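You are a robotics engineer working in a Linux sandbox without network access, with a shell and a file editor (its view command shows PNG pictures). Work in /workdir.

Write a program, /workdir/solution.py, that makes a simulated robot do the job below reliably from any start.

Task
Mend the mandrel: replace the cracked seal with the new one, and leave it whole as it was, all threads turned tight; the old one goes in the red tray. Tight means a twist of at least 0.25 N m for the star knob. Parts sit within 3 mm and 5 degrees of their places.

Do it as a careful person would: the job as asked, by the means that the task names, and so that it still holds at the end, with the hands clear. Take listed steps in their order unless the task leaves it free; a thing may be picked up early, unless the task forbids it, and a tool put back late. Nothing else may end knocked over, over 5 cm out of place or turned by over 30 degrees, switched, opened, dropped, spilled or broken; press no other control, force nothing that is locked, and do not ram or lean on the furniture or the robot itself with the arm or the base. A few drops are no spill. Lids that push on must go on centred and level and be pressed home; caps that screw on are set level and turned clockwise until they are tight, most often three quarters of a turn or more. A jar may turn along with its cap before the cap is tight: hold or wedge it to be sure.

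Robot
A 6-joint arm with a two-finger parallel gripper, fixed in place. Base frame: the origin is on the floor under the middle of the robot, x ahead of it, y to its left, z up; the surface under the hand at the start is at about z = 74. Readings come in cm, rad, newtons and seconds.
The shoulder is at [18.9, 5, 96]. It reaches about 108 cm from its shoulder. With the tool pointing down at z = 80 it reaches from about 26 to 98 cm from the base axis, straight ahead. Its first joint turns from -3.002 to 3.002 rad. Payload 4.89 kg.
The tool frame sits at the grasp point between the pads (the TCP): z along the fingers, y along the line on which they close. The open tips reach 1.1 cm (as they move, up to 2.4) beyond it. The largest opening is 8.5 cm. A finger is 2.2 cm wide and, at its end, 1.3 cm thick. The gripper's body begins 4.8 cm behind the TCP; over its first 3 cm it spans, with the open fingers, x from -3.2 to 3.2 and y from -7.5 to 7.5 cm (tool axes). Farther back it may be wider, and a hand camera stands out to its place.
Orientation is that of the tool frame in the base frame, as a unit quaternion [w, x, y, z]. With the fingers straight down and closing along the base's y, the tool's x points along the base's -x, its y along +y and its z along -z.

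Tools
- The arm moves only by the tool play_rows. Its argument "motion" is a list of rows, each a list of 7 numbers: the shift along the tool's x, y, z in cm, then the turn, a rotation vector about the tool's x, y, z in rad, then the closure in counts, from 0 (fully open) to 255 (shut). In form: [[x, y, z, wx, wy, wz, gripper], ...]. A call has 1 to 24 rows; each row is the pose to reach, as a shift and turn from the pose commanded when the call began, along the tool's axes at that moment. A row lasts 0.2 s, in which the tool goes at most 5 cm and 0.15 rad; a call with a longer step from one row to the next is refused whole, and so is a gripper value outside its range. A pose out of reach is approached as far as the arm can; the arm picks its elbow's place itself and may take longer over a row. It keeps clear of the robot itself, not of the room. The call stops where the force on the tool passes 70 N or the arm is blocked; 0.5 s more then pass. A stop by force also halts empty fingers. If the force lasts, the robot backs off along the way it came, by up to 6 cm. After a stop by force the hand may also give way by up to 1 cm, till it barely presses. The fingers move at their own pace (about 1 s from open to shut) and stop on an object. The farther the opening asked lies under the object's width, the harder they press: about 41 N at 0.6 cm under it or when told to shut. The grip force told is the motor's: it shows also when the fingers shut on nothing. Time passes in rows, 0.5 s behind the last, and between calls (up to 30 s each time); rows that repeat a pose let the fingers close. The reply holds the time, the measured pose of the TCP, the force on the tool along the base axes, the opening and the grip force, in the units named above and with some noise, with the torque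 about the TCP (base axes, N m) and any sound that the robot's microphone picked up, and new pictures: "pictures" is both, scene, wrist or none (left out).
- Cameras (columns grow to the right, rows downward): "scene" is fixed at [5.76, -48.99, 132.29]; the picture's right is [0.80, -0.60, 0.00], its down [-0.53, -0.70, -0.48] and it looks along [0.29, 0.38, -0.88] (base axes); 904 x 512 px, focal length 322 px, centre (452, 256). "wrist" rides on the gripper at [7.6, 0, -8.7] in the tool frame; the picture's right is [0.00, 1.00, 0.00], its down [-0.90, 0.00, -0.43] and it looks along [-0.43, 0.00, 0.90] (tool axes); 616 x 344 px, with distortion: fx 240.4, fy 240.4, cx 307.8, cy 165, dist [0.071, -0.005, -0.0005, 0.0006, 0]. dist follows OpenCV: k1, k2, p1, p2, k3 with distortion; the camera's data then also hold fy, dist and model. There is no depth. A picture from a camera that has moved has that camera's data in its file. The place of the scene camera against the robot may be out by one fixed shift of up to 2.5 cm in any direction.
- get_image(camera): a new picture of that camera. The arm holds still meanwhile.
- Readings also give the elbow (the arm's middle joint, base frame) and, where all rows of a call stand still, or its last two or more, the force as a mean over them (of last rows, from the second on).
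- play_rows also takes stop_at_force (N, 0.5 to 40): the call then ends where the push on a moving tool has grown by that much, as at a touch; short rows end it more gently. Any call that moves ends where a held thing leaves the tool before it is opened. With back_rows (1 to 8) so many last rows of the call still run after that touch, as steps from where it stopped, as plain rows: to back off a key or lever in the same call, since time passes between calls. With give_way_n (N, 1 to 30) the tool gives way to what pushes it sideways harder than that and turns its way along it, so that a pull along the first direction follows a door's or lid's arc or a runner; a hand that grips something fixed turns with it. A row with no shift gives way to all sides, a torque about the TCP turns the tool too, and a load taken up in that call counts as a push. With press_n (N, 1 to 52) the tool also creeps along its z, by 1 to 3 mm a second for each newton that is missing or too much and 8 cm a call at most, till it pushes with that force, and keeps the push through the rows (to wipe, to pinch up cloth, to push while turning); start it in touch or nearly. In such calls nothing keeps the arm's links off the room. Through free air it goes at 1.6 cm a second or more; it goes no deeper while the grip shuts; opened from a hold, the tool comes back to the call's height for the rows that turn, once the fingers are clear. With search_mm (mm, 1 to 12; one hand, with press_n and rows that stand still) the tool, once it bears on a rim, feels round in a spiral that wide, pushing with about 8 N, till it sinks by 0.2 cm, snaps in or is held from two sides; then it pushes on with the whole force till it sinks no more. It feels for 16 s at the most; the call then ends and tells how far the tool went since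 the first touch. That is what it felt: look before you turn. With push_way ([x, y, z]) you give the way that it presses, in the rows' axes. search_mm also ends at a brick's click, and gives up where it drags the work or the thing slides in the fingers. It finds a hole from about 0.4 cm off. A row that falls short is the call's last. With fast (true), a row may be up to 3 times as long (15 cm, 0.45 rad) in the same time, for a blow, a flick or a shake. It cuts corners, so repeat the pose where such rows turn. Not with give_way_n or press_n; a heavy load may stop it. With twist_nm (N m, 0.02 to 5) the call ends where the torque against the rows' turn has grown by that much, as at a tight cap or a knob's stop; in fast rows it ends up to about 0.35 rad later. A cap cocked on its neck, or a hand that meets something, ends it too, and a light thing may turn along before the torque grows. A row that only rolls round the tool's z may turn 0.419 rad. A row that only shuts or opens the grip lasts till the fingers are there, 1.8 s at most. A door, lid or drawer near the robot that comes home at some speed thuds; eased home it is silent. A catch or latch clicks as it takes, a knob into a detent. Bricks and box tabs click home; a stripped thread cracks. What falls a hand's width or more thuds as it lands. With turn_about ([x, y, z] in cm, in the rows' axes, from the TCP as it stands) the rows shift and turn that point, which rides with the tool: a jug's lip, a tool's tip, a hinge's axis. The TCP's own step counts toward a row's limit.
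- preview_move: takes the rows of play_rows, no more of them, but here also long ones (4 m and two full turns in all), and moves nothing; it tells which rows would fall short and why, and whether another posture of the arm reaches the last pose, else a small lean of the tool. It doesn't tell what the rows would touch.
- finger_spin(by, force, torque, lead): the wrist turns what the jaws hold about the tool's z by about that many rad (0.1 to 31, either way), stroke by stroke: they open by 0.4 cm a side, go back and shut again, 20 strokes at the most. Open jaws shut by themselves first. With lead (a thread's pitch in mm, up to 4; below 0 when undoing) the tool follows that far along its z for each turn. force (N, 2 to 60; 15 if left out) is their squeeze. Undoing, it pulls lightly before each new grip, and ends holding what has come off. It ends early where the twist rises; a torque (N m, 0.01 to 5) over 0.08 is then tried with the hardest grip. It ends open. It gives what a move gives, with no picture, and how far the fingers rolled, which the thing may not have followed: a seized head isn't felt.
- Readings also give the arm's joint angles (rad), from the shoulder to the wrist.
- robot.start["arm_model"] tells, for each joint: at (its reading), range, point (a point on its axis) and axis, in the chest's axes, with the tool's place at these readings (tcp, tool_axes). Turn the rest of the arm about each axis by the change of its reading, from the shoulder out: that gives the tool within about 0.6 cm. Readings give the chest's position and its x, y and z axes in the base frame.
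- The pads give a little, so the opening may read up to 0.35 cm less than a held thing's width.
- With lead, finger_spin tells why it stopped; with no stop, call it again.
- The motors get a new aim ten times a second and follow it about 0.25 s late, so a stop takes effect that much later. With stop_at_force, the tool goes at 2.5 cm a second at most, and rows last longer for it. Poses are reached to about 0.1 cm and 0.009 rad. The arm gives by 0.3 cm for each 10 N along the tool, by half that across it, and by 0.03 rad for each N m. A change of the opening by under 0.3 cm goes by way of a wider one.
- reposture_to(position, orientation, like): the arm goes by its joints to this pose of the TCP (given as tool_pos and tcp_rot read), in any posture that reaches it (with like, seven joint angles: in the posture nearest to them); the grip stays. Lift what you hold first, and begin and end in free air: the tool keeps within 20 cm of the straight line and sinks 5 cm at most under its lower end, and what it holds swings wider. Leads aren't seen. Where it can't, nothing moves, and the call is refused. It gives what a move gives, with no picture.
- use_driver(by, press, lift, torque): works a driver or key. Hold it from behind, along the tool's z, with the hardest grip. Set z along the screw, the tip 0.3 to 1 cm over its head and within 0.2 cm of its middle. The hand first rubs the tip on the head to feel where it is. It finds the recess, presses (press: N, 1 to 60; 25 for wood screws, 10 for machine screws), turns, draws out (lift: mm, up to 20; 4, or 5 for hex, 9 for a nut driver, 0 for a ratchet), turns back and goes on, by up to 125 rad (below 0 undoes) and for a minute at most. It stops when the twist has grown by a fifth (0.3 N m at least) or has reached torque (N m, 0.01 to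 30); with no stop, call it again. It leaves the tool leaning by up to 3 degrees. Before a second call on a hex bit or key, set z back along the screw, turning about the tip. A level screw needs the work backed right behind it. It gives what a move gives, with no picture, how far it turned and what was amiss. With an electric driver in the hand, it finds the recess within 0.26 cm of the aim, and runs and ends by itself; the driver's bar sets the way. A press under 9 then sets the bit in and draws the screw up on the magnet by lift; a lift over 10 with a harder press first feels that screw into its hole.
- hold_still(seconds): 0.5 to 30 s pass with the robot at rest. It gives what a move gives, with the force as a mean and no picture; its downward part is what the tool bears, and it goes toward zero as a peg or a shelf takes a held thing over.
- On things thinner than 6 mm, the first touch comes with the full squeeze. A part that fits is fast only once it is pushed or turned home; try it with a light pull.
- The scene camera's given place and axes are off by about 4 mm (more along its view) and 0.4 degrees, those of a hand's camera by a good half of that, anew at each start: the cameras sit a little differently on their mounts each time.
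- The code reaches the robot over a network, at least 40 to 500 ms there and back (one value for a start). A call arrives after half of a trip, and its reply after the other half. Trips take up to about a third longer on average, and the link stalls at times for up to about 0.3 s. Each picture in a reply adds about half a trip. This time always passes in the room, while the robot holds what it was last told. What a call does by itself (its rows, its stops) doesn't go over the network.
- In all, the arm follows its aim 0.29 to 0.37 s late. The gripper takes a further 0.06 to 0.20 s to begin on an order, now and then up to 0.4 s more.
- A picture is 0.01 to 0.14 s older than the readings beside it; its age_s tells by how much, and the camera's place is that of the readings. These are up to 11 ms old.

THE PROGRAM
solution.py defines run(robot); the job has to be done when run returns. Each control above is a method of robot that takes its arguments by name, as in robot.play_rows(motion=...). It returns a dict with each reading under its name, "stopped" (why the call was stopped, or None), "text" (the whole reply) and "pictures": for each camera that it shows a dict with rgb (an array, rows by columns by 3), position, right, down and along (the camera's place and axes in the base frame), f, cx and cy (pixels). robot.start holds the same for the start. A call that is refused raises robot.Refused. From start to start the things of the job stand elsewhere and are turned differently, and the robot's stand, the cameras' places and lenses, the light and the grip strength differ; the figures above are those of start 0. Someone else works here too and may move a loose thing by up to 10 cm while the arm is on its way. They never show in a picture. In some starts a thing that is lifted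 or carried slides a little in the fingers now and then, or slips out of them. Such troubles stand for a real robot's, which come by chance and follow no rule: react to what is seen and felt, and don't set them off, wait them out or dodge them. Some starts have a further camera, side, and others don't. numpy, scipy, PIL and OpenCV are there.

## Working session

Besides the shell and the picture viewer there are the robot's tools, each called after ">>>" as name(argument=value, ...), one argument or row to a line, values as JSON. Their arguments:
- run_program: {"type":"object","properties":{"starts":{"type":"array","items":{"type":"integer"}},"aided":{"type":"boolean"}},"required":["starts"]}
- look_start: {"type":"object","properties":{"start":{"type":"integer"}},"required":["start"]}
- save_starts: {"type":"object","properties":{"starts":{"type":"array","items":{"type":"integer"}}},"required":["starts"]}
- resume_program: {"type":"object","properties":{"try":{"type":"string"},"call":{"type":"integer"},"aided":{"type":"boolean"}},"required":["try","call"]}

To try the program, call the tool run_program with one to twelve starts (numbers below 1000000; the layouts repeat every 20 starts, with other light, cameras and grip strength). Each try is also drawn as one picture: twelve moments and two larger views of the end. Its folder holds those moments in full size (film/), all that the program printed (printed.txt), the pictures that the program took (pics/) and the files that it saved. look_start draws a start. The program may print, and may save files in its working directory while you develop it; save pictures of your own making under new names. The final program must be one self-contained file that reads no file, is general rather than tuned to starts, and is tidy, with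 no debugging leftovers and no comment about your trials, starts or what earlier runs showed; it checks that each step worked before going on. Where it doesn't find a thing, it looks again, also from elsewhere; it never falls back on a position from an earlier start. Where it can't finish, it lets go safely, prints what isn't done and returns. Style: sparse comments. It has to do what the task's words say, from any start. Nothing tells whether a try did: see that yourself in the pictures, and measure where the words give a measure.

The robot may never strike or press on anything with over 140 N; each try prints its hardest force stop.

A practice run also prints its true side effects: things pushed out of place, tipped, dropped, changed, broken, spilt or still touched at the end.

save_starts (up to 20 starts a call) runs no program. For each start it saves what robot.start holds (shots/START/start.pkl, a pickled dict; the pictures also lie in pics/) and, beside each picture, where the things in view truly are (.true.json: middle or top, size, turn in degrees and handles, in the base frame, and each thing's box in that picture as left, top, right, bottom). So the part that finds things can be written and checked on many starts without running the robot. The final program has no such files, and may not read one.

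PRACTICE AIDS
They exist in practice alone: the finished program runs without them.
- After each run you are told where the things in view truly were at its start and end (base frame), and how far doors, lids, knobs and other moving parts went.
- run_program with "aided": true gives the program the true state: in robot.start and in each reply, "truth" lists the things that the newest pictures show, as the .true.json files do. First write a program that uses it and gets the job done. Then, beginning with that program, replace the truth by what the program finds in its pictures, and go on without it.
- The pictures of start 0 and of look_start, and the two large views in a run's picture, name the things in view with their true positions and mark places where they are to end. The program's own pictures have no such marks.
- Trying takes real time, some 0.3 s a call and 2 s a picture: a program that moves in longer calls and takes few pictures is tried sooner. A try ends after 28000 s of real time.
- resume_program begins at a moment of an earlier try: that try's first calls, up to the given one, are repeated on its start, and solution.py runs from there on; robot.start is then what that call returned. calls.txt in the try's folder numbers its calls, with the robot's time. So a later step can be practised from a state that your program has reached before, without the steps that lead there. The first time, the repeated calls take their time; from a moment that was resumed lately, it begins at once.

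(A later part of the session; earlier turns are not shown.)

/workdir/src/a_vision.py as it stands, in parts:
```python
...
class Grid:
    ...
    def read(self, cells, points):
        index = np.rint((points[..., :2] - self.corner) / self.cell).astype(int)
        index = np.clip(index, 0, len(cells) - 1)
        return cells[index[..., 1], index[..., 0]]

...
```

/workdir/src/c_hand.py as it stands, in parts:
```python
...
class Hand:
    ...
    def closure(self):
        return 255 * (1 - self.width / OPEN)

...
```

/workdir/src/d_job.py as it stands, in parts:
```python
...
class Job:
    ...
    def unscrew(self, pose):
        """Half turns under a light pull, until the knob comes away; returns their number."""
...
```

View /workdir/dev/m.png

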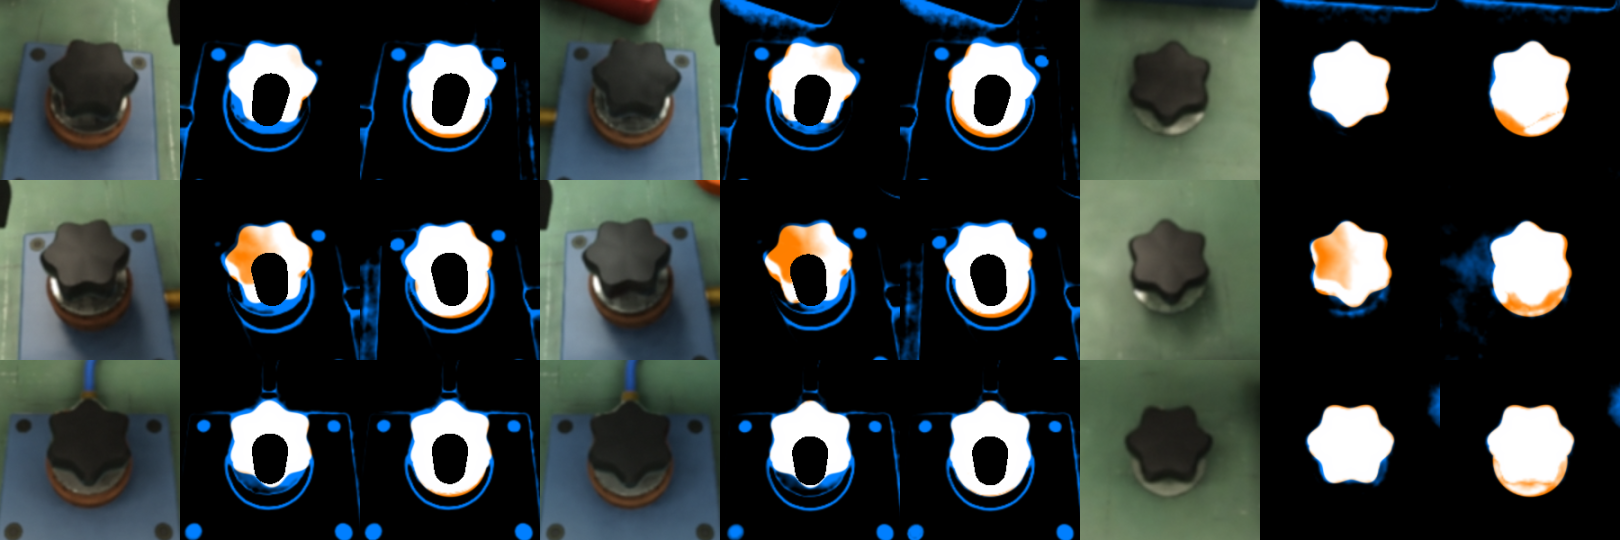

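>>> run_program(
  starts=[20,22,24,25,26,28,29,30,32,34,35,37],
  aided=true,
)

```text
start 20: the program ran to its end; ended at 824 s after 310 calls; force stops 0; side effects: none; picture: runs/014_start20/film.png
truly, at the start (base frame, cm): new seal middle [53.7, -58.7, 74.9], turned -89.0 degrees; star knob middle [35.0, -51.0, 80.9], turned 180.0 degrees; cracked seal middle [35.0, -51.0, 78.3], turned 180.0 degrees; red tray top [12.3, -51.7, 74.4], turned -151.0 degrees; tray middle [12.3, -51.7, 75.7], turned -151.0 degrees; ball valve lever middle [0.6, -86.5, 78.8], turned to 0.0 degrees (shut 90.0, open 0.0); ball valve middle [2.0, -86.0, 76.2], turned -160.0 degrees; brass coupling middle [-11.0, -84.0, 75.4], turned 150.0 degrees
truly, at the end (base frame, cm): new seal middle [35.0, -51.0, 78.3], turned -101.0 degrees; star knob middle [35.0, -51.0, 80.9], turned 96.0 degrees; cracked seal middle [12.3, -51.8, 75.3], turned -146.0 degrees; red tray top [12.3, -51.7, 74.4], turned -151.0 degrees; tray middle [12.3, -51.7, 75.7], turned -151.0 degrees; ball valve lever middle [0.6, -86.5, 78.8], turned to 0.0 degrees (shut 90.0, open 0.0); ball valve middle [2.0, -86.0, 76.2], turned -160.0 degrees; brass coupling middle [-11.0, -84.0, 75.4], turned 150.0 degrees
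truly, parts that move: ball valve lever turns from 90 (shut) to 0 (open) degrees: 0 at the start, 0 to 0 on the way, 0 at the end
The new seal slipped out of the fingers; looking for it.

start 22: the program crashed; ended at 752 s after 296 calls; force stops 0; side effects: none; picture: runs/014_start22/film.png
truly, at the start (base frame, cm): new seal middle [48.7, -56.4, 74.9], turned 89.0 degrees; star knob middle [45.0, -46.0, 80.9], turned -180.0 degrees; cracked seal middle [45.0, -46.0, 78.3], turned -180.0 degrees; red tray top [27.5, -42.0, 74.4], turned 156.0 degrees; tray middle [27.5, -42.0, 75.7], turned 156.0 degrees; leaflet middle [76.7, -64.2, 87.3], turned -175.0 degrees
truly, at the end (base frame, cm): new seal middle [45.0, -46.0, 78.3], turned 32.0 degrees; star knob middle [45.0, -46.0, 80.9], turned 31.0 degrees; cracked seal middle [27.6, -42.1, 75.3], turned 163.0 degrees; red tray top [27.5, -42.0, 74.4], turned 156.0 degrees; tray middle [27.5, -42.0, 75.7], turned 156.0 degrees; ball valve lever middle [10.6, -81.5, 78.8], turned to 0.0 degrees (shut 90.0, open 0.0); ball valve middle [12.0, -81.0, 76.2], turned -160.0 degrees
truly, parts that move: ball valve lever turns from 90 (shut) to 0 (open) degrees: 0 at the start, 0 to 0 on the way, 0 at the end
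The cracked seal slipped out of the fingers; looking for it.
Traceback (most recent call last):
  File "solution.py", line 1180, in run
    try: _run(Proxy(robot))
         ~~~~^^^^^^^^^^^^^^
  File "solution.py", line 1128, in run
    job.let_go()
    ~~~~~~~~~~^^
  File "solution.py", line 1108, in let_go
    hand.fingers(max(hand.reply["grip_width"], 6.8))
    ~~~~~~~~~~~~^^^^^^^^^^^^^^^^^^^^^^^^^^^^^^^^^^^^
  File "solution.py", line 544, in fingers
    self.roll(0)
    ~~~~~~~~~^^^
  File "solution.py", line 540, in roll
    return self.play(self.pose + shares * [0, 0, rise, -angle, 0], rows.tolist(), **options)
           ~~~~~~~~~^^^^^^^^^^^^^^^^^^^^^^^^^^^^^^^^^^^^^^^^^^^^^^^^^^^^^^^^^^^^^^^^^^^^^^^^
  File "solution.py", line 493, in play
    self.reply = self.robot.play_rows(motion=rows, **options)
                 ~~~~~~~~~~~~~~~~~~~~^^^^^^^^^^^^^^^^^^^^^^^^
  File "solution.py", line 1140, in call
    r = getattr(s.r, name)(**kw); STATE['n'] += 1
Refused: -0.5999999999999639 is not a number from 0 to 255

start 24: the program crashed; ended at 724 s after 294 calls; force stops 0; side effects: none; picture: runs/014_start24/film.png
truly, at the start (base frame, cm): new seal middle [59.1, -49.7, 74.9], turned 83.0 degrees; star knob middle [45.0, -51.0, 80.9], turned -180.0 degrees; cracked seal middle [45.0, -51.0, 78.3], turned -180.0 degrees; red tray top [26.8, -45.5, 74.4], turned 148.0 degrees; tray middle [26.8, -45.5, 75.7], turned 148.0 degrees
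truly, at the end (base frame, cm): new seal middle [45.0, -51.0, 78.3], turned 100.0 degrees; star knob middle [45.0, -51.0, 80.9], turned 44.0 degrees; cracked seal middle [26.8, -45.6, 75.3], turned 147.0 degrees; red tray top [26.8, -45.5, 74.4], turned 148.0 degrees; tray middle [26.8, -45.5, 75.7], turned 148.0 degrees; ball valve lever middle [10.6, -86.5, 78.8], turned to 0.0 degrees (shut 90.0, open 0.0)
truly, parts that move: ball valve lever turns from 90 (shut) to 0 (open) degrees: 0 at the start, 0 to 0 on the way, 0 at the end
Traceback (most recent call last):
  File "solution.py", line 1180, in run
    try: _run(Proxy(robot))
         ~~~~^^^^^^^^^^^^^^
  File "solution.py", line 1128, in run
    job.let_go()
    ~~~~~~~~~~^^
  File "solution.py", line 1108, in let_go
    hand.fingers(max(hand.reply["grip_width"], 6.8))
    ~~~~~~~~~~~~^^^^^^^^^^^^^^^^^^^^^^^^^^^^^^^^^^^^
  File "solution.py", line 544, in fingers
    self.roll(0)
    ~~~~~~~~~^^^
  File "solution.py", line 540, in roll
    return self.play(self.pose + shares * [0, 0, rise, -angle, 0], rows.tolist(), **options)
           ~~~~~~~~~^^^^^^^^^^^^^^^^^^^^^^^^^^^^^^^^^^^^^^^^^^^^^^^^^^^^^^^^^^^^^^^^^^^^^^^^
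  File "solution.py", line 493, in play
    self.reply = self.robot.play_rows(motion=rows, **options)
                 ~~~~~~~~~~~~~~~~~~~~^^^^^^^^^^^^^^^^^^^^^^^^
  File "solution.py", line 1140, in call
    r = getattr(s.r, name)(**kw); STATE['n'] += 1
Refused: -0.8999999999999742 is not a number from 0 to 255

start 25: the program crashed; ended at 718 s after 278 calls; force stops 0; side effects: none; picture: runs/014_start25/film.png
truly, at the start (base frame, cm): new seal middle [63.2, -54.0, 74.9], turned 85.0 degrees; star knob middle [50.0, -51.0, 80.9], turned -180.0 degrees; cracked seal middle [50.0, -51.0, 78.3], turned -180.0 degrees; red tray top [32.1, -41.5, 74.4], turned -164.0 degrees; tray middle [32.1, -41.5, 75.7], turned -164.0 degrees; ball valve lever middle [15.6, -86.5, 78.8], turned to 0.0 degrees (shut 90.0, open 0.0); ball valve middle [17.0, -86.0, 76.2], turned -160.0 degrees
truly, at the end (base frame, cm): new seal middle [50.0, -51.0, 78.3], turned 85.0 degrees; star knob middle [50.0, -51.0, 80.9], turned 38.0 degrees; cracked seal middle [32.3, -41.5, 75.3], turned -164.0 degrees; red tray top [32.1, -41.5, 74.4], turned -164.0 degrees; tray middle [32.1, -41.5, 75.7], turned -164.0 degrees
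truly, parts that move: ball valve lever turns from 90 (shut) to 0 (open) degrees: 0 at the start, 0 to 0 on the way, 0 at the end
Traceback (most recent call last):
  File "solution.py", line 1180, in run
    try: _run(Proxy(robot))
         ~~~~^^^^^^^^^^^^^^
  File "solution.py", line 1128, in run
    job.let_go()
    ~~~~~~~~~~^^
  File "solution.py", line 1108, in let_go
    hand.fingers(max(hand.reply["grip_width"], 6.8))
    ~~~~~~~~~~~~^^^^^^^^^^^^^^^^^^^^^^^^^^^^^^^^^^^^
  File "solution.py", line 544, in fingers
    self.roll(0)
    ~~~~~~~~~^^^
  File "solution.py", line 540, in roll
    return self.play(self.pose + shares * [0, 0, rise, -angle, 0], rows.tolist(), **options)
           ~~~~~~~~~^^^^^^^^^^^^^^^^^^^^^^^^^^^^^^^^^^^^^^^^^^^^^^^^^^^^^^^^^^^^^^^^^^^^^^^^
  File "solution.py", line 493, in play
    self.reply = self.robot.play_rows(motion=rows, **options)
                 ~~~~~~~~~~~~~~~~~~~~^^^^^^^^^^^^^^^^^^^^^^^^
  File "solution.py", line 1140, in call
    r = getattr(s.r, name)(**kw); STATE['n'] += 1
Refused: -1.1999999999999844 is not a number from 0 to 255

start 26: the program ran to its end; ended at 751 s after 321 calls; force stops 0; side effects: none; picture: runs/014_start26/film.png
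truly, at the start (base frame, cm): new seal middle [71.9, -64.9, 74.9], turned -151.0 degrees; star knob middle [50.0, -51.0, 80.9], turned -180.0 degrees; cracked seal middle [50.0, -51.0, 78.3], turned -180.0 degrees; red tray top [31.4, -64.5, 74.4], turned -157.0 degrees; tray middle [31.4, -64.5, 75.7], turned -157.0 degrees
truly, at the end (base frame, cm): cracked seal middle [31.3, -64.6, 75.3], turned -157.0 degrees; red tray top [31.4, -64.5, 74.4], turned -157.0 degrees; tray middle [31.4, -64.5, 75.7], turned -157.0 degrees; ball valve lever middle [15.6, -86.5, 78.8], turned to 0.0 degrees (shut 90.0, open 0.0); ball valve middle [17.0, -86.0, 76.2], turned -160.0 degrees; brass coupling middle [4.0, -84.0, 75.4], turned 150.0 degrees
truly, parts that move: ball valve lever turns from 90 (shut) to 0 (open) degrees: 0 at the start, 0 to 0 on the way, 0 at the end

start 28: the program crashed; ended at 676 s after 279 calls; force stops 0; side effects: none; picture: runs/014_start28/film.png
truly, at the start (base frame, cm): new seal middle [61.4, -49.7, 74.9], turned 6.0 degrees; star knob middle [50.0, -51.0, 80.9], turned -180.0 degrees; cracked seal middle [50.0, -51.0, 78.3], turned -180.0 degrees; red tray top [34.6, -49.5, 74.4], turned 176.0 degrees
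truly, at the end (base frame, cm): new seal middle [50.0, -51.0, 78.3], turned 7.0 degrees; star knob middle [50.0, -51.0, 80.9], turned 27.0 degrees; cracked seal middle [34.7, -49.7, 75.3], turned 177.0 degrees; red tray top [34.6, -49.5, 74.4], turned 176.0 degrees; tray middle [34.6, -49.5, 75.7], turned 176.0 degrees; ball valve lever middle [15.6, -86.5, 78.8], turned to 0.0 degrees (shut 90.0, open 0.0); ball valve middle [17.0, -86.0, 76.2], turned -160.0 degrees
truly, parts that move: ball valve lever turns from 90 (shut) to 0 (open) degrees: 0 at the start, 0 to 0 on the way, 0 at the end
Traceback (most recent call last):
  File "solution.py", line 1180, in run
    try: _run(Proxy(robot))
         ~~~~^^^^^^^^^^^^^^
  File "solution.py", line 1128, in run
    job.let_go()
    ~~~~~~~~~~^^
  File "solution.py", line 1108, in let_go
    hand.fingers(max(hand.reply["grip_width"], 6.8))
    ~~~~~~~~~~~~^^^^^^^^^^^^^^^^^^^^^^^^^^^^^^^^^^^^
  File "solution.py", line 544, in fingers
    self.roll(0)
    ~~~~~~~~~^^^
  File "solution.py", line 540, in roll
    return self.play(self.pose + shares * [0, 0, rise, -angle, 0], rows.tolist(), **options)
           ~~~~~~~~~^^^^^^^^^^^^^^^^^^^^^^^^^^^^^^^^^^^^^^^^^^^^^^^^^^^^^^^^^^^^^^^^^^^^^^^^
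  File "solution.py", line 493, in play
    self.reply = self.robot.play_rows(motion=rows, **options)
                 ~~~~~~~~~~~~~~~~~~~~^^^^^^^^^^^^^^^^^^^^^^^^
  File "solution.py", line 1140, in call
    r = getattr(s.r, name)(**kw); STATE['n'] += 1
Refused: -1.1999999999999844 is not a number from 0 to 255

start 29: the program crashed; ended at 680 s after 279 calls; force stops 0; side effects: none; picture: runs/014_start29/film.png
truly, at the start (base frame, cm): new seal middle [53.9, -57.4, 74.9], turned -86.0 degrees; star knob middle [35.0, -51.0, 80.9], turned -180.0 degrees; cracked seal middle [35.0, -51.0, 78.3], turned -180.0 degrees; red tray top [17.7, -54.7, 74.4], turned -162.0 degrees; tray middle [17.7, -54.7, 75.7], turned -162.0 degrees
truly, at the end (base frame, cm): new seal middle [35.0, -51.0, 78.3], turned -86.0 degrees; star knob middle [35.0, -51.0, 80.9], turned 99.0 degrees; cracked seal middle [18.2, -54.5, 75.3], turned -162.0 degrees; red tray top [17.7, -54.7, 74.4], turned -162.0 degrees; tray middle [17.7, -54.7, 75.7], turned -162.0 degrees; ball valve lever middle [0.6, -86.5, 78.8], turned to 0.0 degrees (shut 90.0, open 0.0); ball valve middle [2.0, -86.0, 76.2], turned -160.0 degrees; brass coupling middle [-11.0, -84.0, 75.4], turned 150.0 degrees
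truly, parts that move: ball valve lever turns from 90 (shut) to 0 (open) degrees: 0 at the start, 0 to 0 on the way, 0 at the end
Traceback (most recent call last):
  File "solution.py", line 1180, in run
    try: _run(Proxy(robot))
         ~~~~^^^^^^^^^^^^^^
  File "solution.py", line 1128, in run
    job.let_go()
    ~~~~~~~~~~^^
  File "solution.py", line 1108, in let_go
    hand.fingers(max(hand.reply["grip_width"], 6.8))
    ~~~~~~~~~~~~^^^^^^^^^^^^^^^^^^^^^^^^^^^^^^^^^^^^
  File "solution.py", line 544, in fingers
    self.roll(0)
    ~~~~~~~~~^^^
  File "solution.py", line 540, in roll
    return self.play(self.pose + shares * [0, 0, rise, -angle, 0], rows.tolist(), **options)
           ~~~~~~~~~^^^^^^^^^^^^^^^^^^^^^^^^^^^^^^^^^^^^^^^^^^^^^^^^^^^^^^^^^^^^^^^^^^^^^^^^
  File "solution.py", line 493, in play
    self.reply = self.robot.play_rows(motion=rows, **options)
                 ~~~~~~~~~~~~~~~~~~~~^^^^^^^^^^^^^^^^^^^^^^^^
  File "solution.py", line 1140, in call
    r = getattr(s.r, name)(**kw); STATE['n'] += 1
Refused: -0.30000000000001026 is not a number from 0 to 255

start 30: the program crashed; ended at 697 s after 282 calls; force stops 0; side effects: none; picture: runs/014_start30/film.png
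truly, at the start (base frame, cm): new seal middle [35.6, -32.8, 74.9], turned 123.0 degrees; star knob middle [45.0, -46.0, 80.9], turned 180.0 degrees; cracked seal middle [45.0, -46.0, 78.3], turned 180.0 degrees; red tray top [23.4, -52.8, 74.4], turned 172.0 degrees; tray middle [23.4, -52.8, 75.7], turned 172.0 degrees; ball valve lever middle [10.6, -81.5, 78.8], turned to 0.0 degrees (shut 90.0, open 0.0); brass coupling middle [-1.0, -79.0, 75.4], turned 150.0 degrees; ball valve middle [12.0, -81.0, 76.2], turned -160.0 degrees
truly, at the end (base frame, cm): new seal middle [45.0, -46.0, 78.3], turned 123.0 degrees; star knob middle [45.0, -46.0, 80.9], turned -151.0 degrees; cracked seal middle [24.4, -52.5, 75.3], turned 172.0 degrees; red tray top [23.4, -52.8, 74.4], turned 172.0 degrees; tray middle [23.4, -52.8, 75.7], turned 172.0 degrees; ball valve lever middle [10.6, -81.5, 78.8], turned to 0.0 degrees (shut 90.0, open 0.0); ball valve middle [12.0, -81.0, 76.2], turned -160.0 degrees; brass coupling middle [-1.0, -79.0, 75.4], turned 150.0 degrees
truly, parts that move: ball valve lever turns from 90 (shut) to 0 (open) degrees: 0 at the start, 0 to 0 on the way, 0 at the end
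Traceback (most recent call last):
  File "solution.py", line 1180, in run
    try: _run(Proxy(robot))
         ~~~~^^^^^^^^^^^^^^
  File "solution.py", line 1128, in run
    job.let_go()
    ~~~~~~~~~~^^
  File "solution.py", line 1108, in let_go
    hand.fingers(max(hand.reply["grip_width"], 6.8))
    ~~~~~~~~~~~~^^^^^^^^^^^^^^^^^^^^^^^^^^^^^^^^^^^^
  File "solution.py", line 544, in fingers
    self.roll(0)
    ~~~~~~~~~^^^
  File "solution.py", line 540, in roll
    return self.play(self.pose + shares * [0, 0, rise, -angle, 0], rows.tolist(), **options)
           ~~~~~~~~~^^^^^^^^^^^^^^^^^^^^^^^^^^^^^^^^^^^^^^^^^^^^^^^^^^^^^^^^^^^^^^^^^^^^^^^^
  File "solution.py", line 493, in play
    self.reply = self.robot.play_rows(motion=rows, **options)
                 ~~~~~~~~~~~~~~~~~~~~^^^^^^^^^^^^^^^^^^^^^^^^
  File "solution.py", line 1140, in call
    r = getattr(s.r, name)(**kw); STATE['n'] += 1
Refused: -0.8999999999999742 is not a number from 0 to 255

start 32: the program crashed; ended at 688 s after 279 calls; force stops 0; side effects: none; picture: runs/014_start32/film.png
truly, at the start (base frame, cm): new seal middle [38.3, -46.3, 74.9], turned -38.0 degrees; star knob middle [30.0, -56.0, 80.9], turned -180.0 degrees; cracked seal middle [30.0, -56.0, 78.3], turned -180.0 degrees; red tray top [6.6, -62.9, 74.4], turned -164.0 degrees; tray middle [6.6, -62.9, 75.7], turned -164.0 degrees
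truly, at the end (base frame, cm): new seal middle [30.0, -56.0, 78.3], turned -37.0 degrees; star knob middle [30.0, -56.0, 80.9], turned 68.0 degrees; cracked seal middle [6.6, -62.9, 75.3], turned -164.0 degrees; red tray top [6.6, -62.9, 74.4], turned -164.0 degrees; tray middle [6.6, -62.9, 75.7], turned -164.0 degrees; ball valve lever middle [-4.4, -91.5, 78.8], turned to 0.0 degrees (shut 90.0, open 0.0); ball valve middle [-3.0, -91.0, 76.2], turned -160.0 degrees; brass coupling middle [-16.0, -89.0, 75.4], turned 150.0 degrees
truly, parts that move: ball valve lever turns from 90 (shut) to 0 (open) degrees: 0 at the start, 0 to 0 on the way, 0 at the end
Traceback (most recent call last):
  File "solution.py", line 1180, in run
    try: _run(Proxy(robot))
         ~~~~^^^^^^^^^^^^^^
  File "solution.py", line 1128, in run
    job.let_go()
    ~~~~~~~~~~^^
  File "solution.py", line 1108, in let_go
    hand.fingers(max(hand.reply["grip_width"], 6.8))
    ~~~~~~~~~~~~^^^^^^^^^^^^^^^^^^^^^^^^^^^^^^^^^^^^
  File "solution.py", line 544, in fingers
    self.roll(0)
    ~~~~~~~~~^^^
  File "solution.py", line 540, in roll
    return self.play(self.pose + shares * [0, 0, rise, -angle, 0], rows.tolist(), **options)
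           ~~~~~~~~~^^^^^^^^^^^^^^^^^^^^^^^^^^^^^^^^^^^^^^^^^^^^^^^^^^^^^^^^^^^^^^^^^^^^^^^^
  File "solution.py", line 493, in play
    self.reply = self.robot.play_rows(motion=rows, **options)
                 ~~~~~~~~~~~~~~~~~~~~^^^^^^^^^^^^^^^^^^^^^^^^
  File "solution.py", line 1140, in call
    r = getattr(s.r, name)(**kw); STATE['n'] += 1
Refused: -0.5999999999999639 is not a number from 0 to 255

start 34: the program crashed; ended at 706 s after 278 calls; force stops 0; side effects: none; picture: runs/014_start34/film.png
truly, at the start (base frame, cm): new seal middle [74.1, -55.4, 74.9], turned -154.0 degrees; star knob middle [50.0, -61.0, 80.9], turned -180.0 degrees; cracked seal middle [50.0, -61.0, 78.3], turned -180.0 degrees; red tray top [30.0, -65.9, 74.4], turned -168.0 degrees; tray middle [30.0, -65.9, 75.7], turned -168.0 degrees
truly, at the end (base frame, cm): new seal middle [50.0, -61.0, 78.3], turned -154.0 degrees; star knob middle [50.0, -61.0, 80.9], turned 44.0 degrees; cracked seal middle [29.6, -66.1, 75.3], turned -164.0 degrees; red tray top [30.0, -65.9, 74.4], turned -168.0 degrees; tray middle [30.0, -65.9, 75.7], turned -168.0 degrees; ball valve lever middle [15.6, -96.5, 78.8], turned to 0.0 degrees (shut 90.0, open 0.0); ball valve middle [17.0, -96.0, 76.2], turned -160.0 degrees; brass coupling middle [4.0, -94.0, 75.4], turned 150.0 degrees; leaflet middle [64.6, -93.4, 87.3], turned -174.0 degrees
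truly, parts that move: ball valve lever turns from 90 (shut) to 0 (open) degrees: 0 at the start, 0 to 0 on the way, 0 at the end
Traceback (most recent call last):
  File "solution.py", line 1180, in run
    try: _run(Proxy(robot))
         ~~~~^^^^^^^^^^^^^^
  File "solution.py", line 1128, in run
    job.let_go()
    ~~~~~~~~~~^^
  File "solution.py", line 1108, in let_go
    hand.fingers(max(hand.reply["grip_width"], 6.8))
    ~~~~~~~~~~~~^^^^^^^^^^^^^^^^^^^^^^^^^^^^^^^^^^^^
  File "solution.py", line 544, in fingers
    self.roll(0)
    ~~~~~~~~~^^^
  File "solution.py", line 540, in roll
    return self.play(self.pose + shares * [0, 0, rise, -angle, 0], rows.tolist(), **options)
           ~~~~~~~~~^^^^^^^^^^^^^^^^^^^^^^^^^^^^^^^^^^^^^^^^^^^^^^^^^^^^^^^^^^^^^^^^^^^^^^^^
  File "solution.py", line 493, in play
    self.reply = self.robot.play_rows(motion=rows, **options)
                 ~~~~~~~~~~~~~~~~~~~~^^^^^^^^^^^^^^^^^^^^^^^^
  File "solution.py", line 1140, in call
    r = getattr(s.r, name)(**kw); STATE['n'] += 1
Refused: -0.30000000000001026 is not a number from 0 to 255

start 35: the program ran to its end; ended at 664 s after 280 calls; force stops 0; side effects: none; picture: runs/014_start35/film.png
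truly, at the start (base frame, cm): new seal middle [68.9, -37.7, 74.9], turned -142.0 degrees; star knob middle [50.0, -46.0, 80.9], turned -180.0 degrees; cracked seal middle [50.0, -46.0, 78.3], turned -180.0 degrees; red tray top [32.6, -56.9, 74.4], turned 176.0 degrees; tray middle [32.6, -56.9, 75.7], turned 176.0 degrees
truly, at the end (base frame, cm): new seal middle [50.0, -46.0, 78.3], turned -142.0 degrees; star knob middle [50.0, -46.0, 80.9], turned 38.0 degrees; cracked seal middle [32.6, -56.8, 75.3], turned -178.0 degrees; red tray top [32.6, -56.9, 74.4], turned 176.0 degrees; tray middle [32.6, -56.9, 75.7], turned 176.0 degrees; ball valve middle [17.0, -81.0, 76.2], turned -160.0 degrees; brass coupling middle [4.0, -79.0, 75.4], turned 150.0 degrees
truly, parts that move: ball valve lever turns from 90 (shut) to 0 (open) degrees: 0 at the start, 0 to 0 on the way, 0 at the end

start 37: the program crashed; ended at 766 s after 280 calls; force stops 0; side effects: none; picture: runs/014_start37/film.png
truly, at the start (base frame, cm): new seal middle [55.9, -42.1, 74.9], turned 31.0 degrees; star knob middle [40.0, -46.0, 80.9], turned -180.0 degrees; cracked seal middle [40.0, -46.0, 78.3], turned -180.0 degrees; red tray top [24.6, -38.8, 74.4], turned 174.0 degrees
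truly, at the end (base frame, cm): new seal middle [40.0, -46.0, 78.3], turned 31.0 degrees; star knob middle [40.0, -46.0, 80.9], turned 100.0 degrees; cracked seal middle [24.8, -38.7, 75.3], turned 175.0 degrees; red tray top [24.6, -38.8, 74.4], turned 174.0 degrees; tray middle [24.6, -38.8, 75.7], turned 174.0 degrees
Traceback (most recent call last):
  File "solution.py", line 1180, in run
    try: _run(Proxy(robot))
         ~~~~^^^^^^^^^^^^^^
  File "solution.py", line 1128, in run
    job.let_go()
    ~~~~~~~~~~^^
  File "solution.py", line 1108, in let_go
    hand.fingers(max(hand.reply["grip_width"], 6.8))
    ~~~~~~~~~~~~^^^^^^^^^^^^^^^^^^^^^^^^^^^^^^^^^^^^
  File "solution.py", line 544, in fingers
    self.roll(0)
    ~~~~~~~~~^^^
  File "solution.py", line 540, in roll
    return self.play(self.pose + shares * [0, 0, rise, -angle, 0], rows.tolist(), **options)
           ~~~~~~~~~^^^^^^^^^^^^^^^^^^^^^^^^^^^^^^^^^^^^^^^^^^^^^^^^^^^^^^^^^^^^^^^^^^^^^^^^
  File "solution.py", line 493, in play
    self.reply = self.robot.play_rows(motion=rows, **options)
                 ~~~~~~~~~~~~~~~~~~~~^^^^^^^^^^^^^^^^^^^^^^^^
  File "solution.py", line 1140, in call
    r = getattr(s.r, name)(**kw); STATE['n'] += 1
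Refused: -1.1999999999999844 is not a number from 0 to 255
```

```bash
cd /workdir && sed -i 's/return 255 \* (1 - self.width \/ OPEN)/return max(0, 255 * (1 - self.width \/ OPEN))/' src/c_hand.py && cat > dev/sum.py <<'E'
import sys,re,glob
def short(l):
    l=l.strip(); l=re.sub(r'\s+',' ',l); l=l.replace('[ ','[').replace(' ]',']').replace('star knob','K').replace('new seal','N').replace('cracked seal','O'); l=re.sub(r' cpu [\d.]+','',l); return l
for f in sys.argv[1:]:
    print('==',f); L=open(f+'/log.txt').read().split('\n'); n=0
    for l in L:
        if l[:1].isdigit(): n=l.split()[0]
        if l.startswith('  #') and l.split()[1] in ('inspect','after_slip','screw_on'):
            s=short(l); s=re.sub(r' yaw [-\d.]+> \[[^\]]*\]','>',s); s=re.sub(r'Pose.*->','->',s) if 'screw_on' in s else s; print(n,s[2:].replace('inspect ','').replace('Pose ','')[:130])
        elif 'leant' in l or 'fall short' in l or ('# pick' in l and 'False' in l) or 'search' in l or 'thud' in l or 'felt' in l: print(n,'!!',short(l)[:200])
E
python3 dev/sum.py runs/014_start2[026]; for f in runs/014_start*; do echo $f $(grep -c "unscrew.feel_to" $f/log.txt) $(grep -c "put_on_stud t" $f/log.txt) $(grep "screw_on Pose" $f/log.txt | sed 's/.*->//') $(grep tighten $f/log.txt | tail -2 | sed 's/.*Mz//;s/w.*//') $(grep -c leant $f/log.txt) $(grep "inspect star" $f/log.txt | sed 's/.*match//;s/misfit.*//'); done
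```

```text
== runs/014_start20
25 K <[35.0, -51.0, 80.9] tilt 0> -> [34.96 -51.1 80.77] tilt 0 spin 30 match 0.75 misfit 3.89
99 K <[47.2, -52.4, 75.7] tilt 0> -> [47.18 -52.36 75.75] tilt 0 spin -26 match 0.79 misfit 1.42
108 O <[35.0, -51.0, 78.3] tilt 0> -> [34.99 -50.98 78.43] tilt 0 spin 1 match 0.96 misfit 0.19
134 O <[12.3, -51.8, 75.3] tilt 0> -> [12.29 -51.85 75.47] tilt 0 spin -1 match 0.93 misfit 0.18
147 N <[53.7, -58.7, 74.9] tilt 0> -> [53.76 -58.61 74.9] tilt 0 spin -1 match 0.94 misfit 0.14
149 !! # pick N <[47.8, -62.0, 74.9] tilt 0 yaw -99.0> Pose [53.76 -58.61 74.9] tilt 0 spin -1 match 0.94 misfit 0.14 -> False
158 N <[47.8, -62.0, 74.9] tilt 0> -> [47.81 -61.93 74.9] tilt 0 spin 1 match 0.93 misfit 0.17
167 after_slip N <[43.5, -58.6, 74.9] tilt 0 yaw -102.0> -> None
176 N <[43.5, -58.6, 74.9] tilt 0> -> [43.5 -58.6 74.9] tilt 0 spin -0 match 0.94 misfit 0.12
199 N <[35.0, -51.0, 78.3] tilt 0> -> [35.04 -50.92 78.51] tilt 0 spin -1 match 0.93 misfit 0.16
208 K <[47.2, -52.4, 75.7] tilt 0> -> [47.21 -52.37 75.75] tilt 0 spin -26 match 0.77 misfit 1.51
230 K <[35.0, -51.0, 81.8] tilt 0> -> [34.99 -51.02 81.88] tilt 0 spin 30 match 0.77 misfit 3.48
292 screw_on -> 13
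304 O <[12.3, -51.8, 75.3] tilt 0> -> [12.26 -51.64 75.52] tilt 0 spin 0 match 0.95 misfit 0.16
== runs/014_start22
25 K <[45.0, -46.0, 80.9] tilt 0> -> [45.01 -46.05 80.73] tilt 0 spin 31 match 0.73 misfit 4.22
95 K <[57.4, -46.1, 75.7] tilt 0> -> [57.37 -46.04 75.75] tilt 0 spin -28 match 0.85 misfit 1.00
104 O <[45.0, -46.0, 78.3] tilt 0> -> [44.99 -45.95 78.4] tilt 0 spin -3 match 0.95 misfit 0.25
116 after_slip O <[45.0, -45.9, 78.3] tilt 0 yaw -179.0> -> None
125 O <[45.0, -45.9, 78.3] tilt 0> -> [45.05 -45.97 78.36] tilt 0 spin -0 match 0.94 misfit 0.23
151 O <[27.6, -42.1, 75.3] tilt 0> -> [27.54 -42.06 75.41] tilt 0 spin -1 match 0.93 misfit 0.22
164 N <[48.7, -56.4, 74.9] tilt 0> -> [48.71 -56.44 74.9] tilt 0 spin -1 match 0.94 misfit 0.26
187 N <[45.0, -46.0, 78.3] tilt 0> -> [45.03 -46.04 78.38] tilt 0 spin 0 match 0.94 misfit 0.14
196 K <[57.4, -46.1, 75.7] tilt 0> -> [57.44 -46.15 75.75] tilt 0 spin -28 match 0.79 misfit 1.45
220 K <[45.0, -46.0, 81.8] tilt 0> -> [44.97 -46.06 81.65] tilt 0 spin 31 match 0.82 misfit 2.87
279 screw_on -> 13
291 O <[27.6, -42.1, 75.3] tilt 0> -> [27.55 -41.89 75.52] tilt 0 spin -1 match 0.91 misfit 0.31
== runs/014_start26
25 K <[50.0, -51.0, 80.9] tilt 0> -> [50. -51.09 80.67] tilt 0 spin 30 match 0.77 misfit 4.08
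99 K <[62.6, -50.1, 75.7] tilt 0> -> [62.52 -50.13 75.75] tilt 0 spin 31 match 0.83 misfit 1.31
108 O <[50.0, -51.0, 78.3] tilt 0> -> [49.94 -51.03 78.24] tilt 0 spin 1 match 0.93 misfit 0.30
134 O <[31.3, -64.6, 75.3] tilt 0> -> [31.36 -64.68 75.29] tilt 0 spin -0 match 0.94 misfit 0.19
143 !! 143 ['inspect', 'look', 'reaches'] would fall short: row 1 (row 1: joint 3 at its end (1 is at the shoulder); short by 1.1 cm and 0.0 rad; no cle
147 !! 147 ['inspect', 'look', 'reaches'] would fall short: row 1 (row 1: joint 3 at its end (1 is at the shoulder); short by 0.5 cm and 0.0 rad; no cle
149 N <[71.9, -64.9, 74.9] tilt 0> -> [71.92 -64.93 74.9] tilt 0 spin -0 match 0.92 misfit 0.21
150 !! 150 ['pick', '<genexpr>', 'reaches'] would fall short: row 1 (row 1: joint 3 at its end (1 is at the shoulder); short by 0.9 cm and 0.0 rad; no cle
151 !! 151 ['pick', '<genexpr>', 'reaches'] would fall short: row 1 (row 1: joint 3 at its end (1 is at the shoulder); short by 0.9 cm and 0.035 rad; no c
152 !! 152 ['pick', '<genexpr>', 'reaches'] would fall short: row 1 (row 1: joint 3 at its end (1 is at the shoulder); short by 0.9 cm and 0.035 rad; no c
153 !! 153 ['pick', '<genexpr>', 'reaches'] would fall short: row 1 (row 1: joint 3 at its end (1 is at the shoulder); short by 0.8 cm and 0.07 rad; no cl
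154 !! 154 ['pick', '<genexpr>', 'reaches'] would fall short: row 1 (row 1: joint 3 at its end (1 is at the shoulder); short by 0.8 cm and 0.07 rad; no cl
155 !! 155 ['pick', '<genexpr>', 'reaches'] would fall short: row 1 (row 1: joint 3 at its end (1 is at the shoulder); short by 0.6 cm and 0.07 rad; no cl
156 !! 156 ['pick', '<genexpr>', 'reaches'] would fall short: row 1 (row 1: joint 3 at its end (1 is at the shoulder); short by 0.6 cm and 0.07 rad; no cl
157 !! 157 ['pick', '<genexpr>', 'reaches'] would fall short: row 1 (row 1: joint 3 at its end (1 is at the shoulder); short by 0.7 cm and 0.105 rad; no c
158 !! 158 ['pick', '<genexpr>', 'reaches'] would fall short: row 1 (row 1: joint 3 at its end (1 is at the shoulder); short by 0.7 cm and 0.105 rad; no c
159 !! 159 ['pick', '<genexpr>', 'reaches'] would fall short: row 1 (row 1: joint 3 at its end (1 is at the shoulder); short by 0.7 cm and 0.14 rad; no cl
160 !! 160 ['pick', '<genexpr>', 'reaches'] would fall short: row 1 (row 1: joint 3 at its end (1 is at the shoulder); short by 0.7 cm and 0.14 rad; no cl
161 !! 161 ['pick', '<genexpr>', 'reaches'] would fall short: row 1 (row 1: joint 3 at its end (1 is at the shoulder); short by 0.6 cm and 0.14 rad; no cl
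162 !! 162 ['pick', '<genexpr>', 'reaches'] would fall short: row 1 (row 1: joint 3 at its end (1 is at the shoulder); short by 0.6 cm and 0.14 rad; no cl
163 !! 163 ['pick', '<genexpr>', 'reaches'] would fall short: row 1 (row 1: joint 3 at its end (1 is at the shoulder); short by 3.8 cm and 0.14 rad; no cl
187 N <[61.4, -59.2, 74.9] tilt 0> -> [61.42 -59.13 74.9] tilt 0 spin -1 match 0.94 misfit 0.10
210 N <[50.0, -50.9, 78.3] tilt 0> -> [50.04 -50.87 78.32] tilt 0 spin 1 match 0.94 misfit 0.16
219 K <[62.6, -50.1, 75.7] tilt 0> -> [62.58 -50.13 75.75] tilt 0 spin 31 match 0.85 misfit 0.96
241 K <[50.0, -51.0, 81.8] tilt 0> -> [49.98 -51.06 81.73] tilt 0 spin 31 match 0.84 misfit 2.88
303 screw_on -> 13
315 O <[31.3, -64.6, 75.3] tilt 0> -> [31.25 -64.47 75.51] tilt 0 spin -0 match 0.93 misfit 0.22
runs/014_start20 2 0 13 cpu 0.7 0.78 0.57 0 0.75 0.79 0.77 0.77
runs/014_start22 2 1 13 cpu 0.6 0.6 0.53 0 0.73 0.85 0.79 0.82
runs/014_start24 2 2 13 cpu 0.7 0.55 0.63 0 0.70 0.88 0.85 0.76
runs/014_start25 2 1 13 cpu 0.6 0.99 0.65 0 0.74 0.84 0.81 0.79
runs/014_start26 2 0 13 cpu 0.6 0.52 0.83 0 0.77 0.83 0.85 0.84
runs/014_start28 3 2 13 cpu 0.6 0.59 0.74 0 0.72 0.86 0.85 0.80
runs/014_start29 2 0 13 cpu 0.5 0.54 0.77 0 0.79 0.84 0.86 0.81
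runs/014_start30 2 1 13 cpu 0.6 0.58 0.64 0 0.70 0.83 0.83 0.80
runs/014_start32 2 2 13 cpu 0.6 0.8 0.57 0 0.76 0.86 0.83 0.84
runs/014_start34 2 2 13 cpu 0.7 0.58 0.5 0 0.71 0.79 0.78 0.79
runs/014_start35 2 0 13 cpu 0.6 0.75 0.87 0 0.80 0.77 0.77 0.70
runs/014_start37 2 2 13 cpu 0.5 0.55 0.51 0 0.76 0.87 0.88 0.79
```

```bash
cd /workdir && for s in 24 28 32 34 37 22; do echo == $s; grep -B2 -A1 "put_on_stud t" runs/014_start$s/log.txt | grep -v "^--" | sed 's/yaw.*lean -*0 F/F/; s/bring\.//; s/put_on_stud\.//' | cut -c1-175; done
```

```text
== 24
170 feel_to.move t 402.5 p [44.95, -51.07, 81.84] F [0.2, 0.1, -0.4] Mz -0.01 w 5.14
171 feel_to.move t 404.0 p [45.09, -50.99, 81.56] F [-0.2, -0.5, -0.2] Mz -0.03 w 5.14 stopped in row 4: the force on the tool changed by as much as was asked; the commanded p
172 fit_new_seal.put_on_stud t 409.2 p [45.04, -50.8, 80.08] F [-0.47, 2.0, 5.19] Mz -0.03 w 5.14 the tool went since the first touch: [-0.14, 0.27, -1.44] stopped in row 3: i
173 move t 410.2 p [45.03, -50.82, 80.08] F [-0.9, -0.5, -0.5] Mz 0.02 w 5.14
203 move t 484.8 p [45.09, -51.23, 85.97] F [1.7, 0.0, -0.5] Mz 0.01 w 4.15
204 feel_to.move t 488.0 p [45.06, -51.0, 83.99] F [-0.7, -0.3, -0.7] Mz -0.02 w 4.15 stopped in row 13: the force on the tool changed by as much as was asked; the commanded p
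205 put_knob_back.put_on_stud t 495.6 p [45.06, -51.0, 83.99] F [-0.72, -1.13, 6.79] Mz 0.02 w 4.15 the tool went since the first touch: [0.0, 0.0, 0.0] stopped in row 3: it s
206 move t 496.5 p [45.06, -51.01, 83.99] F [-1.5, 2.3, -1.5] Mz -0.01 w 4.15
== 28
155 feel_to.move t 361.8 p [49.97, -51.11, 81.94] F [-0.4, -0.5, -1.3] Mz 0.01 w 5.18
156 feel_to.move t 363.4 p [50.01, -50.97, 81.38] F [0.5, 0.3, -0.4] Mz -0.01 w 5.18 stopped in row 5: the force on the tool changed by as much as was asked; the commanded pos
157 fit_new_seal.put_on_stud t 367.0 p [50.04, -50.78, 80.06] F [-0.95, 1.7, 4.86] Mz -0.05 w 5.18 the tool went since the first touch: [-0.02, 0.12, -1.39] stopped in row 3: 
158 move t 367.9 p [50.0, -51.0, 80.06] F [1.2, 0.5, -1.9] Mz 0.01 w 5.18
188 move t 439.9 p [49.99, -50.98, 85.98] F [0.7, -0.2, -0.9] Mz -0.01 w 4.15
189 feel_to.move t 443.0 p [50.08, -50.78, 83.96] F [0.4, -0.2, 0.1] Mz 0.03 w 4.15 stopped in row 13: the force on the tool changed by as much as was asked; the commanded po
190 put_knob_back.put_on_stud t 449.2 p [50.08, -50.77, 83.96] F [0.67, 0.77, 6.84] Mz 0.01 w 4.15 the tool went since the first touch: [0.0, 0.01, 0.0] stopped in row 3: it s
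191 move t 450.3 p [50.02, -50.81, 84.1] F [-0.1, -0.3, 0.0] Mz 0.0 w 4.15
== 32
153 feel_to.move t 365.4 p [30.19, -56.12, 81.85] F [-0.5, -0.3, -0.5] Mz 0.0 w 5.15
154 feel_to.move t 367.2 p [30.09, -56.1, 81.32] F [-0.8, -0.8, 0.0] Mz 0.03 w 5.15 stopped in row 6: the force on the tool changed by as much as was asked; the commanded pos
155 fit_new_seal.put_on_stud t 371.1 p [30.1, -56.16, 79.94] F [-1.22, -0.51, 4.26] Mz 0.01 w 5.15 the tool went since the first touch: [-0.02, -0.08, -1.35] stopped in row 3:
156 move t 372.0 p [30.13, -56.11, 80.18] F [-0.7, 0.1, -0.6] Mz 0.01 w 5.15
186 move t 444.8 p [30.01, -56.09, 86.09] F [-0.9, 0.3, -1.1] Mz 0.0 w 4.16
187 feel_to.move t 447.8 p [29.91, -56.25, 84.38] F [-0.7, 0.8, -0.6] Mz 0.01 w 4.16 stopped in row 12: the force on the tool changed by as much as was asked; the commanded po
188 put_knob_back.put_on_stud t 457.6 p [29.95, -55.78, 84.0] F [-0.55, 0.09, 6.75] Mz 0.01 w 4.16 the tool went since the first touch: [0.03, 0.37, -0.48] stopped in row 3: i
189 move t 458.6 p [29.94, -55.8, 84.05] F [-0.1, 0.3, -0.8] Mz 0.0 w 4.16
== 34
154 feel_to.move t 374.6 p [49.9, -60.94, 81.95] F [-0.2, 0.1, 0.1] Mz -0.01 w 5.2
155 feel_to.move t 376.8 p [49.98, -61.09, 80.86] F [2.3, -2.9, -2.1] Mz 0.02 w 5.2 stopped in row 8: the force on the tool changed by as much as was asked; the commanded pos
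156 fit_new_seal.put_on_stud t 384.9 p [50.13, -61.29, 79.86] F [1.0, -0.81, 6.41] Mz 0.0 w 5.2 the tool went since the first touch: [0.12, -0.07, -0.01] stopped in row 3: it 
157 move t 386.0 p [50.03, -61.26, 79.79] F [-0.8, 0.1, -0.5] Mz -0.01 w 5.2
187 move t 462.0 p [49.93, -61.14, 85.98] F [0.2, 0.0, -0.5] Mz 0.01 w 4.16
188 feel_to.move t 464.9 p [49.86, -60.95, 84.38] F [-0.2, 0.0, -0.8] Mz -0.01 w 4.16 stopped in row 11: the force on the tool changed by as much as was asked; the commanded p
189 put_knob_back.put_on_stud t 473.1 p [50.0, -61.31, 83.92] F [-0.32, -0.3, 6.75] Mz -0.02 w 4.16 the tool went since the first touch: [0.15, -0.34, -0.48] stopped in row 3:
190 move t 474.1 p [50.0, -61.31, 83.92] F [0.1, -0.6, -2.4] Mz 0.0 w 4.16
== 37
155 feel_to.move t 412.2 p [39.94, -46.11, 81.77] F [-0.4, 0.6, -1.1] Mz -0.03 w 5.14
156 feel_to.move t 414.2 p [39.94, -46.31, 81.16] F [0.4, -0.5, -0.6] Mz 0.0 w 5.14 stopped in row 6: the force on the tool changed by as much as was asked; the commanded pos
157 fit_new_seal.put_on_stud t 421.6 p [40.05, -46.17, 79.92] F [-0.56, 0.77, 6.34] Mz 0.04 w 5.14 the tool went since the first touch: [0.06, 0.08, 0.0] stopped in row 3: it 
158 move t 422.8 p [40.06, -46.09, 79.87] F [-1.5, -4.0, -2.8] Mz 0.02 w 5.14
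188 move t 504.2 p [39.95, -46.06, 86.07] F [-0.6, 0.2, -0.5] Mz 0.01 w 4.17
189 feel_to.move t 507.5 p [40.13, -45.96, 84.42] F [-0.4, 0.0, -1.0] Mz -0.01 w 4.17 stopped in row 12: the force on the tool changed by as much as was asked; the commanded p
190 put_knob_back.put_on_stud t 514.4 p [39.89, -46.18, 84.03] F [0.11, -0.2, 6.45] Mz -0.03 w 4.17 the tool went since the first touch: [-0.1, -0.25, -0.48] stopped in row 3:
191 move t 515.6 p [39.89, -46.18, 84.03] F [-0.3, -0.2, 0.3] Mz 0.0 w 4.17
== 22
205 move t 509.3 p [44.89, -45.85, 86.33] F [0.1, -0.1, -0.8] Mz 0.04 w 4.18
206 feel_to.move t 512.5 p [44.92, -46.04, 84.25] F [-0.8, -0.9, 0.1] Mz 0.01 w 4.18 stopped in row 13: the force on the tool changed by as much as was asked; the commanded po
207 put_knob_back.put_on_stud t 521.0 p [45.01, -46.2, 84.04] F [-0.46, -0.87, 6.84] Mz -0.02 w 4.18 the tool went since the first touch: [0.0, -0.16, -0.34] stopped in row 3:
208 move t 522.1 p [45.02, -46.09, 84.12] yaw 90 lean 1 F [-2.6, 0.8, -1.8] Mz 0.03 w 4.18
```

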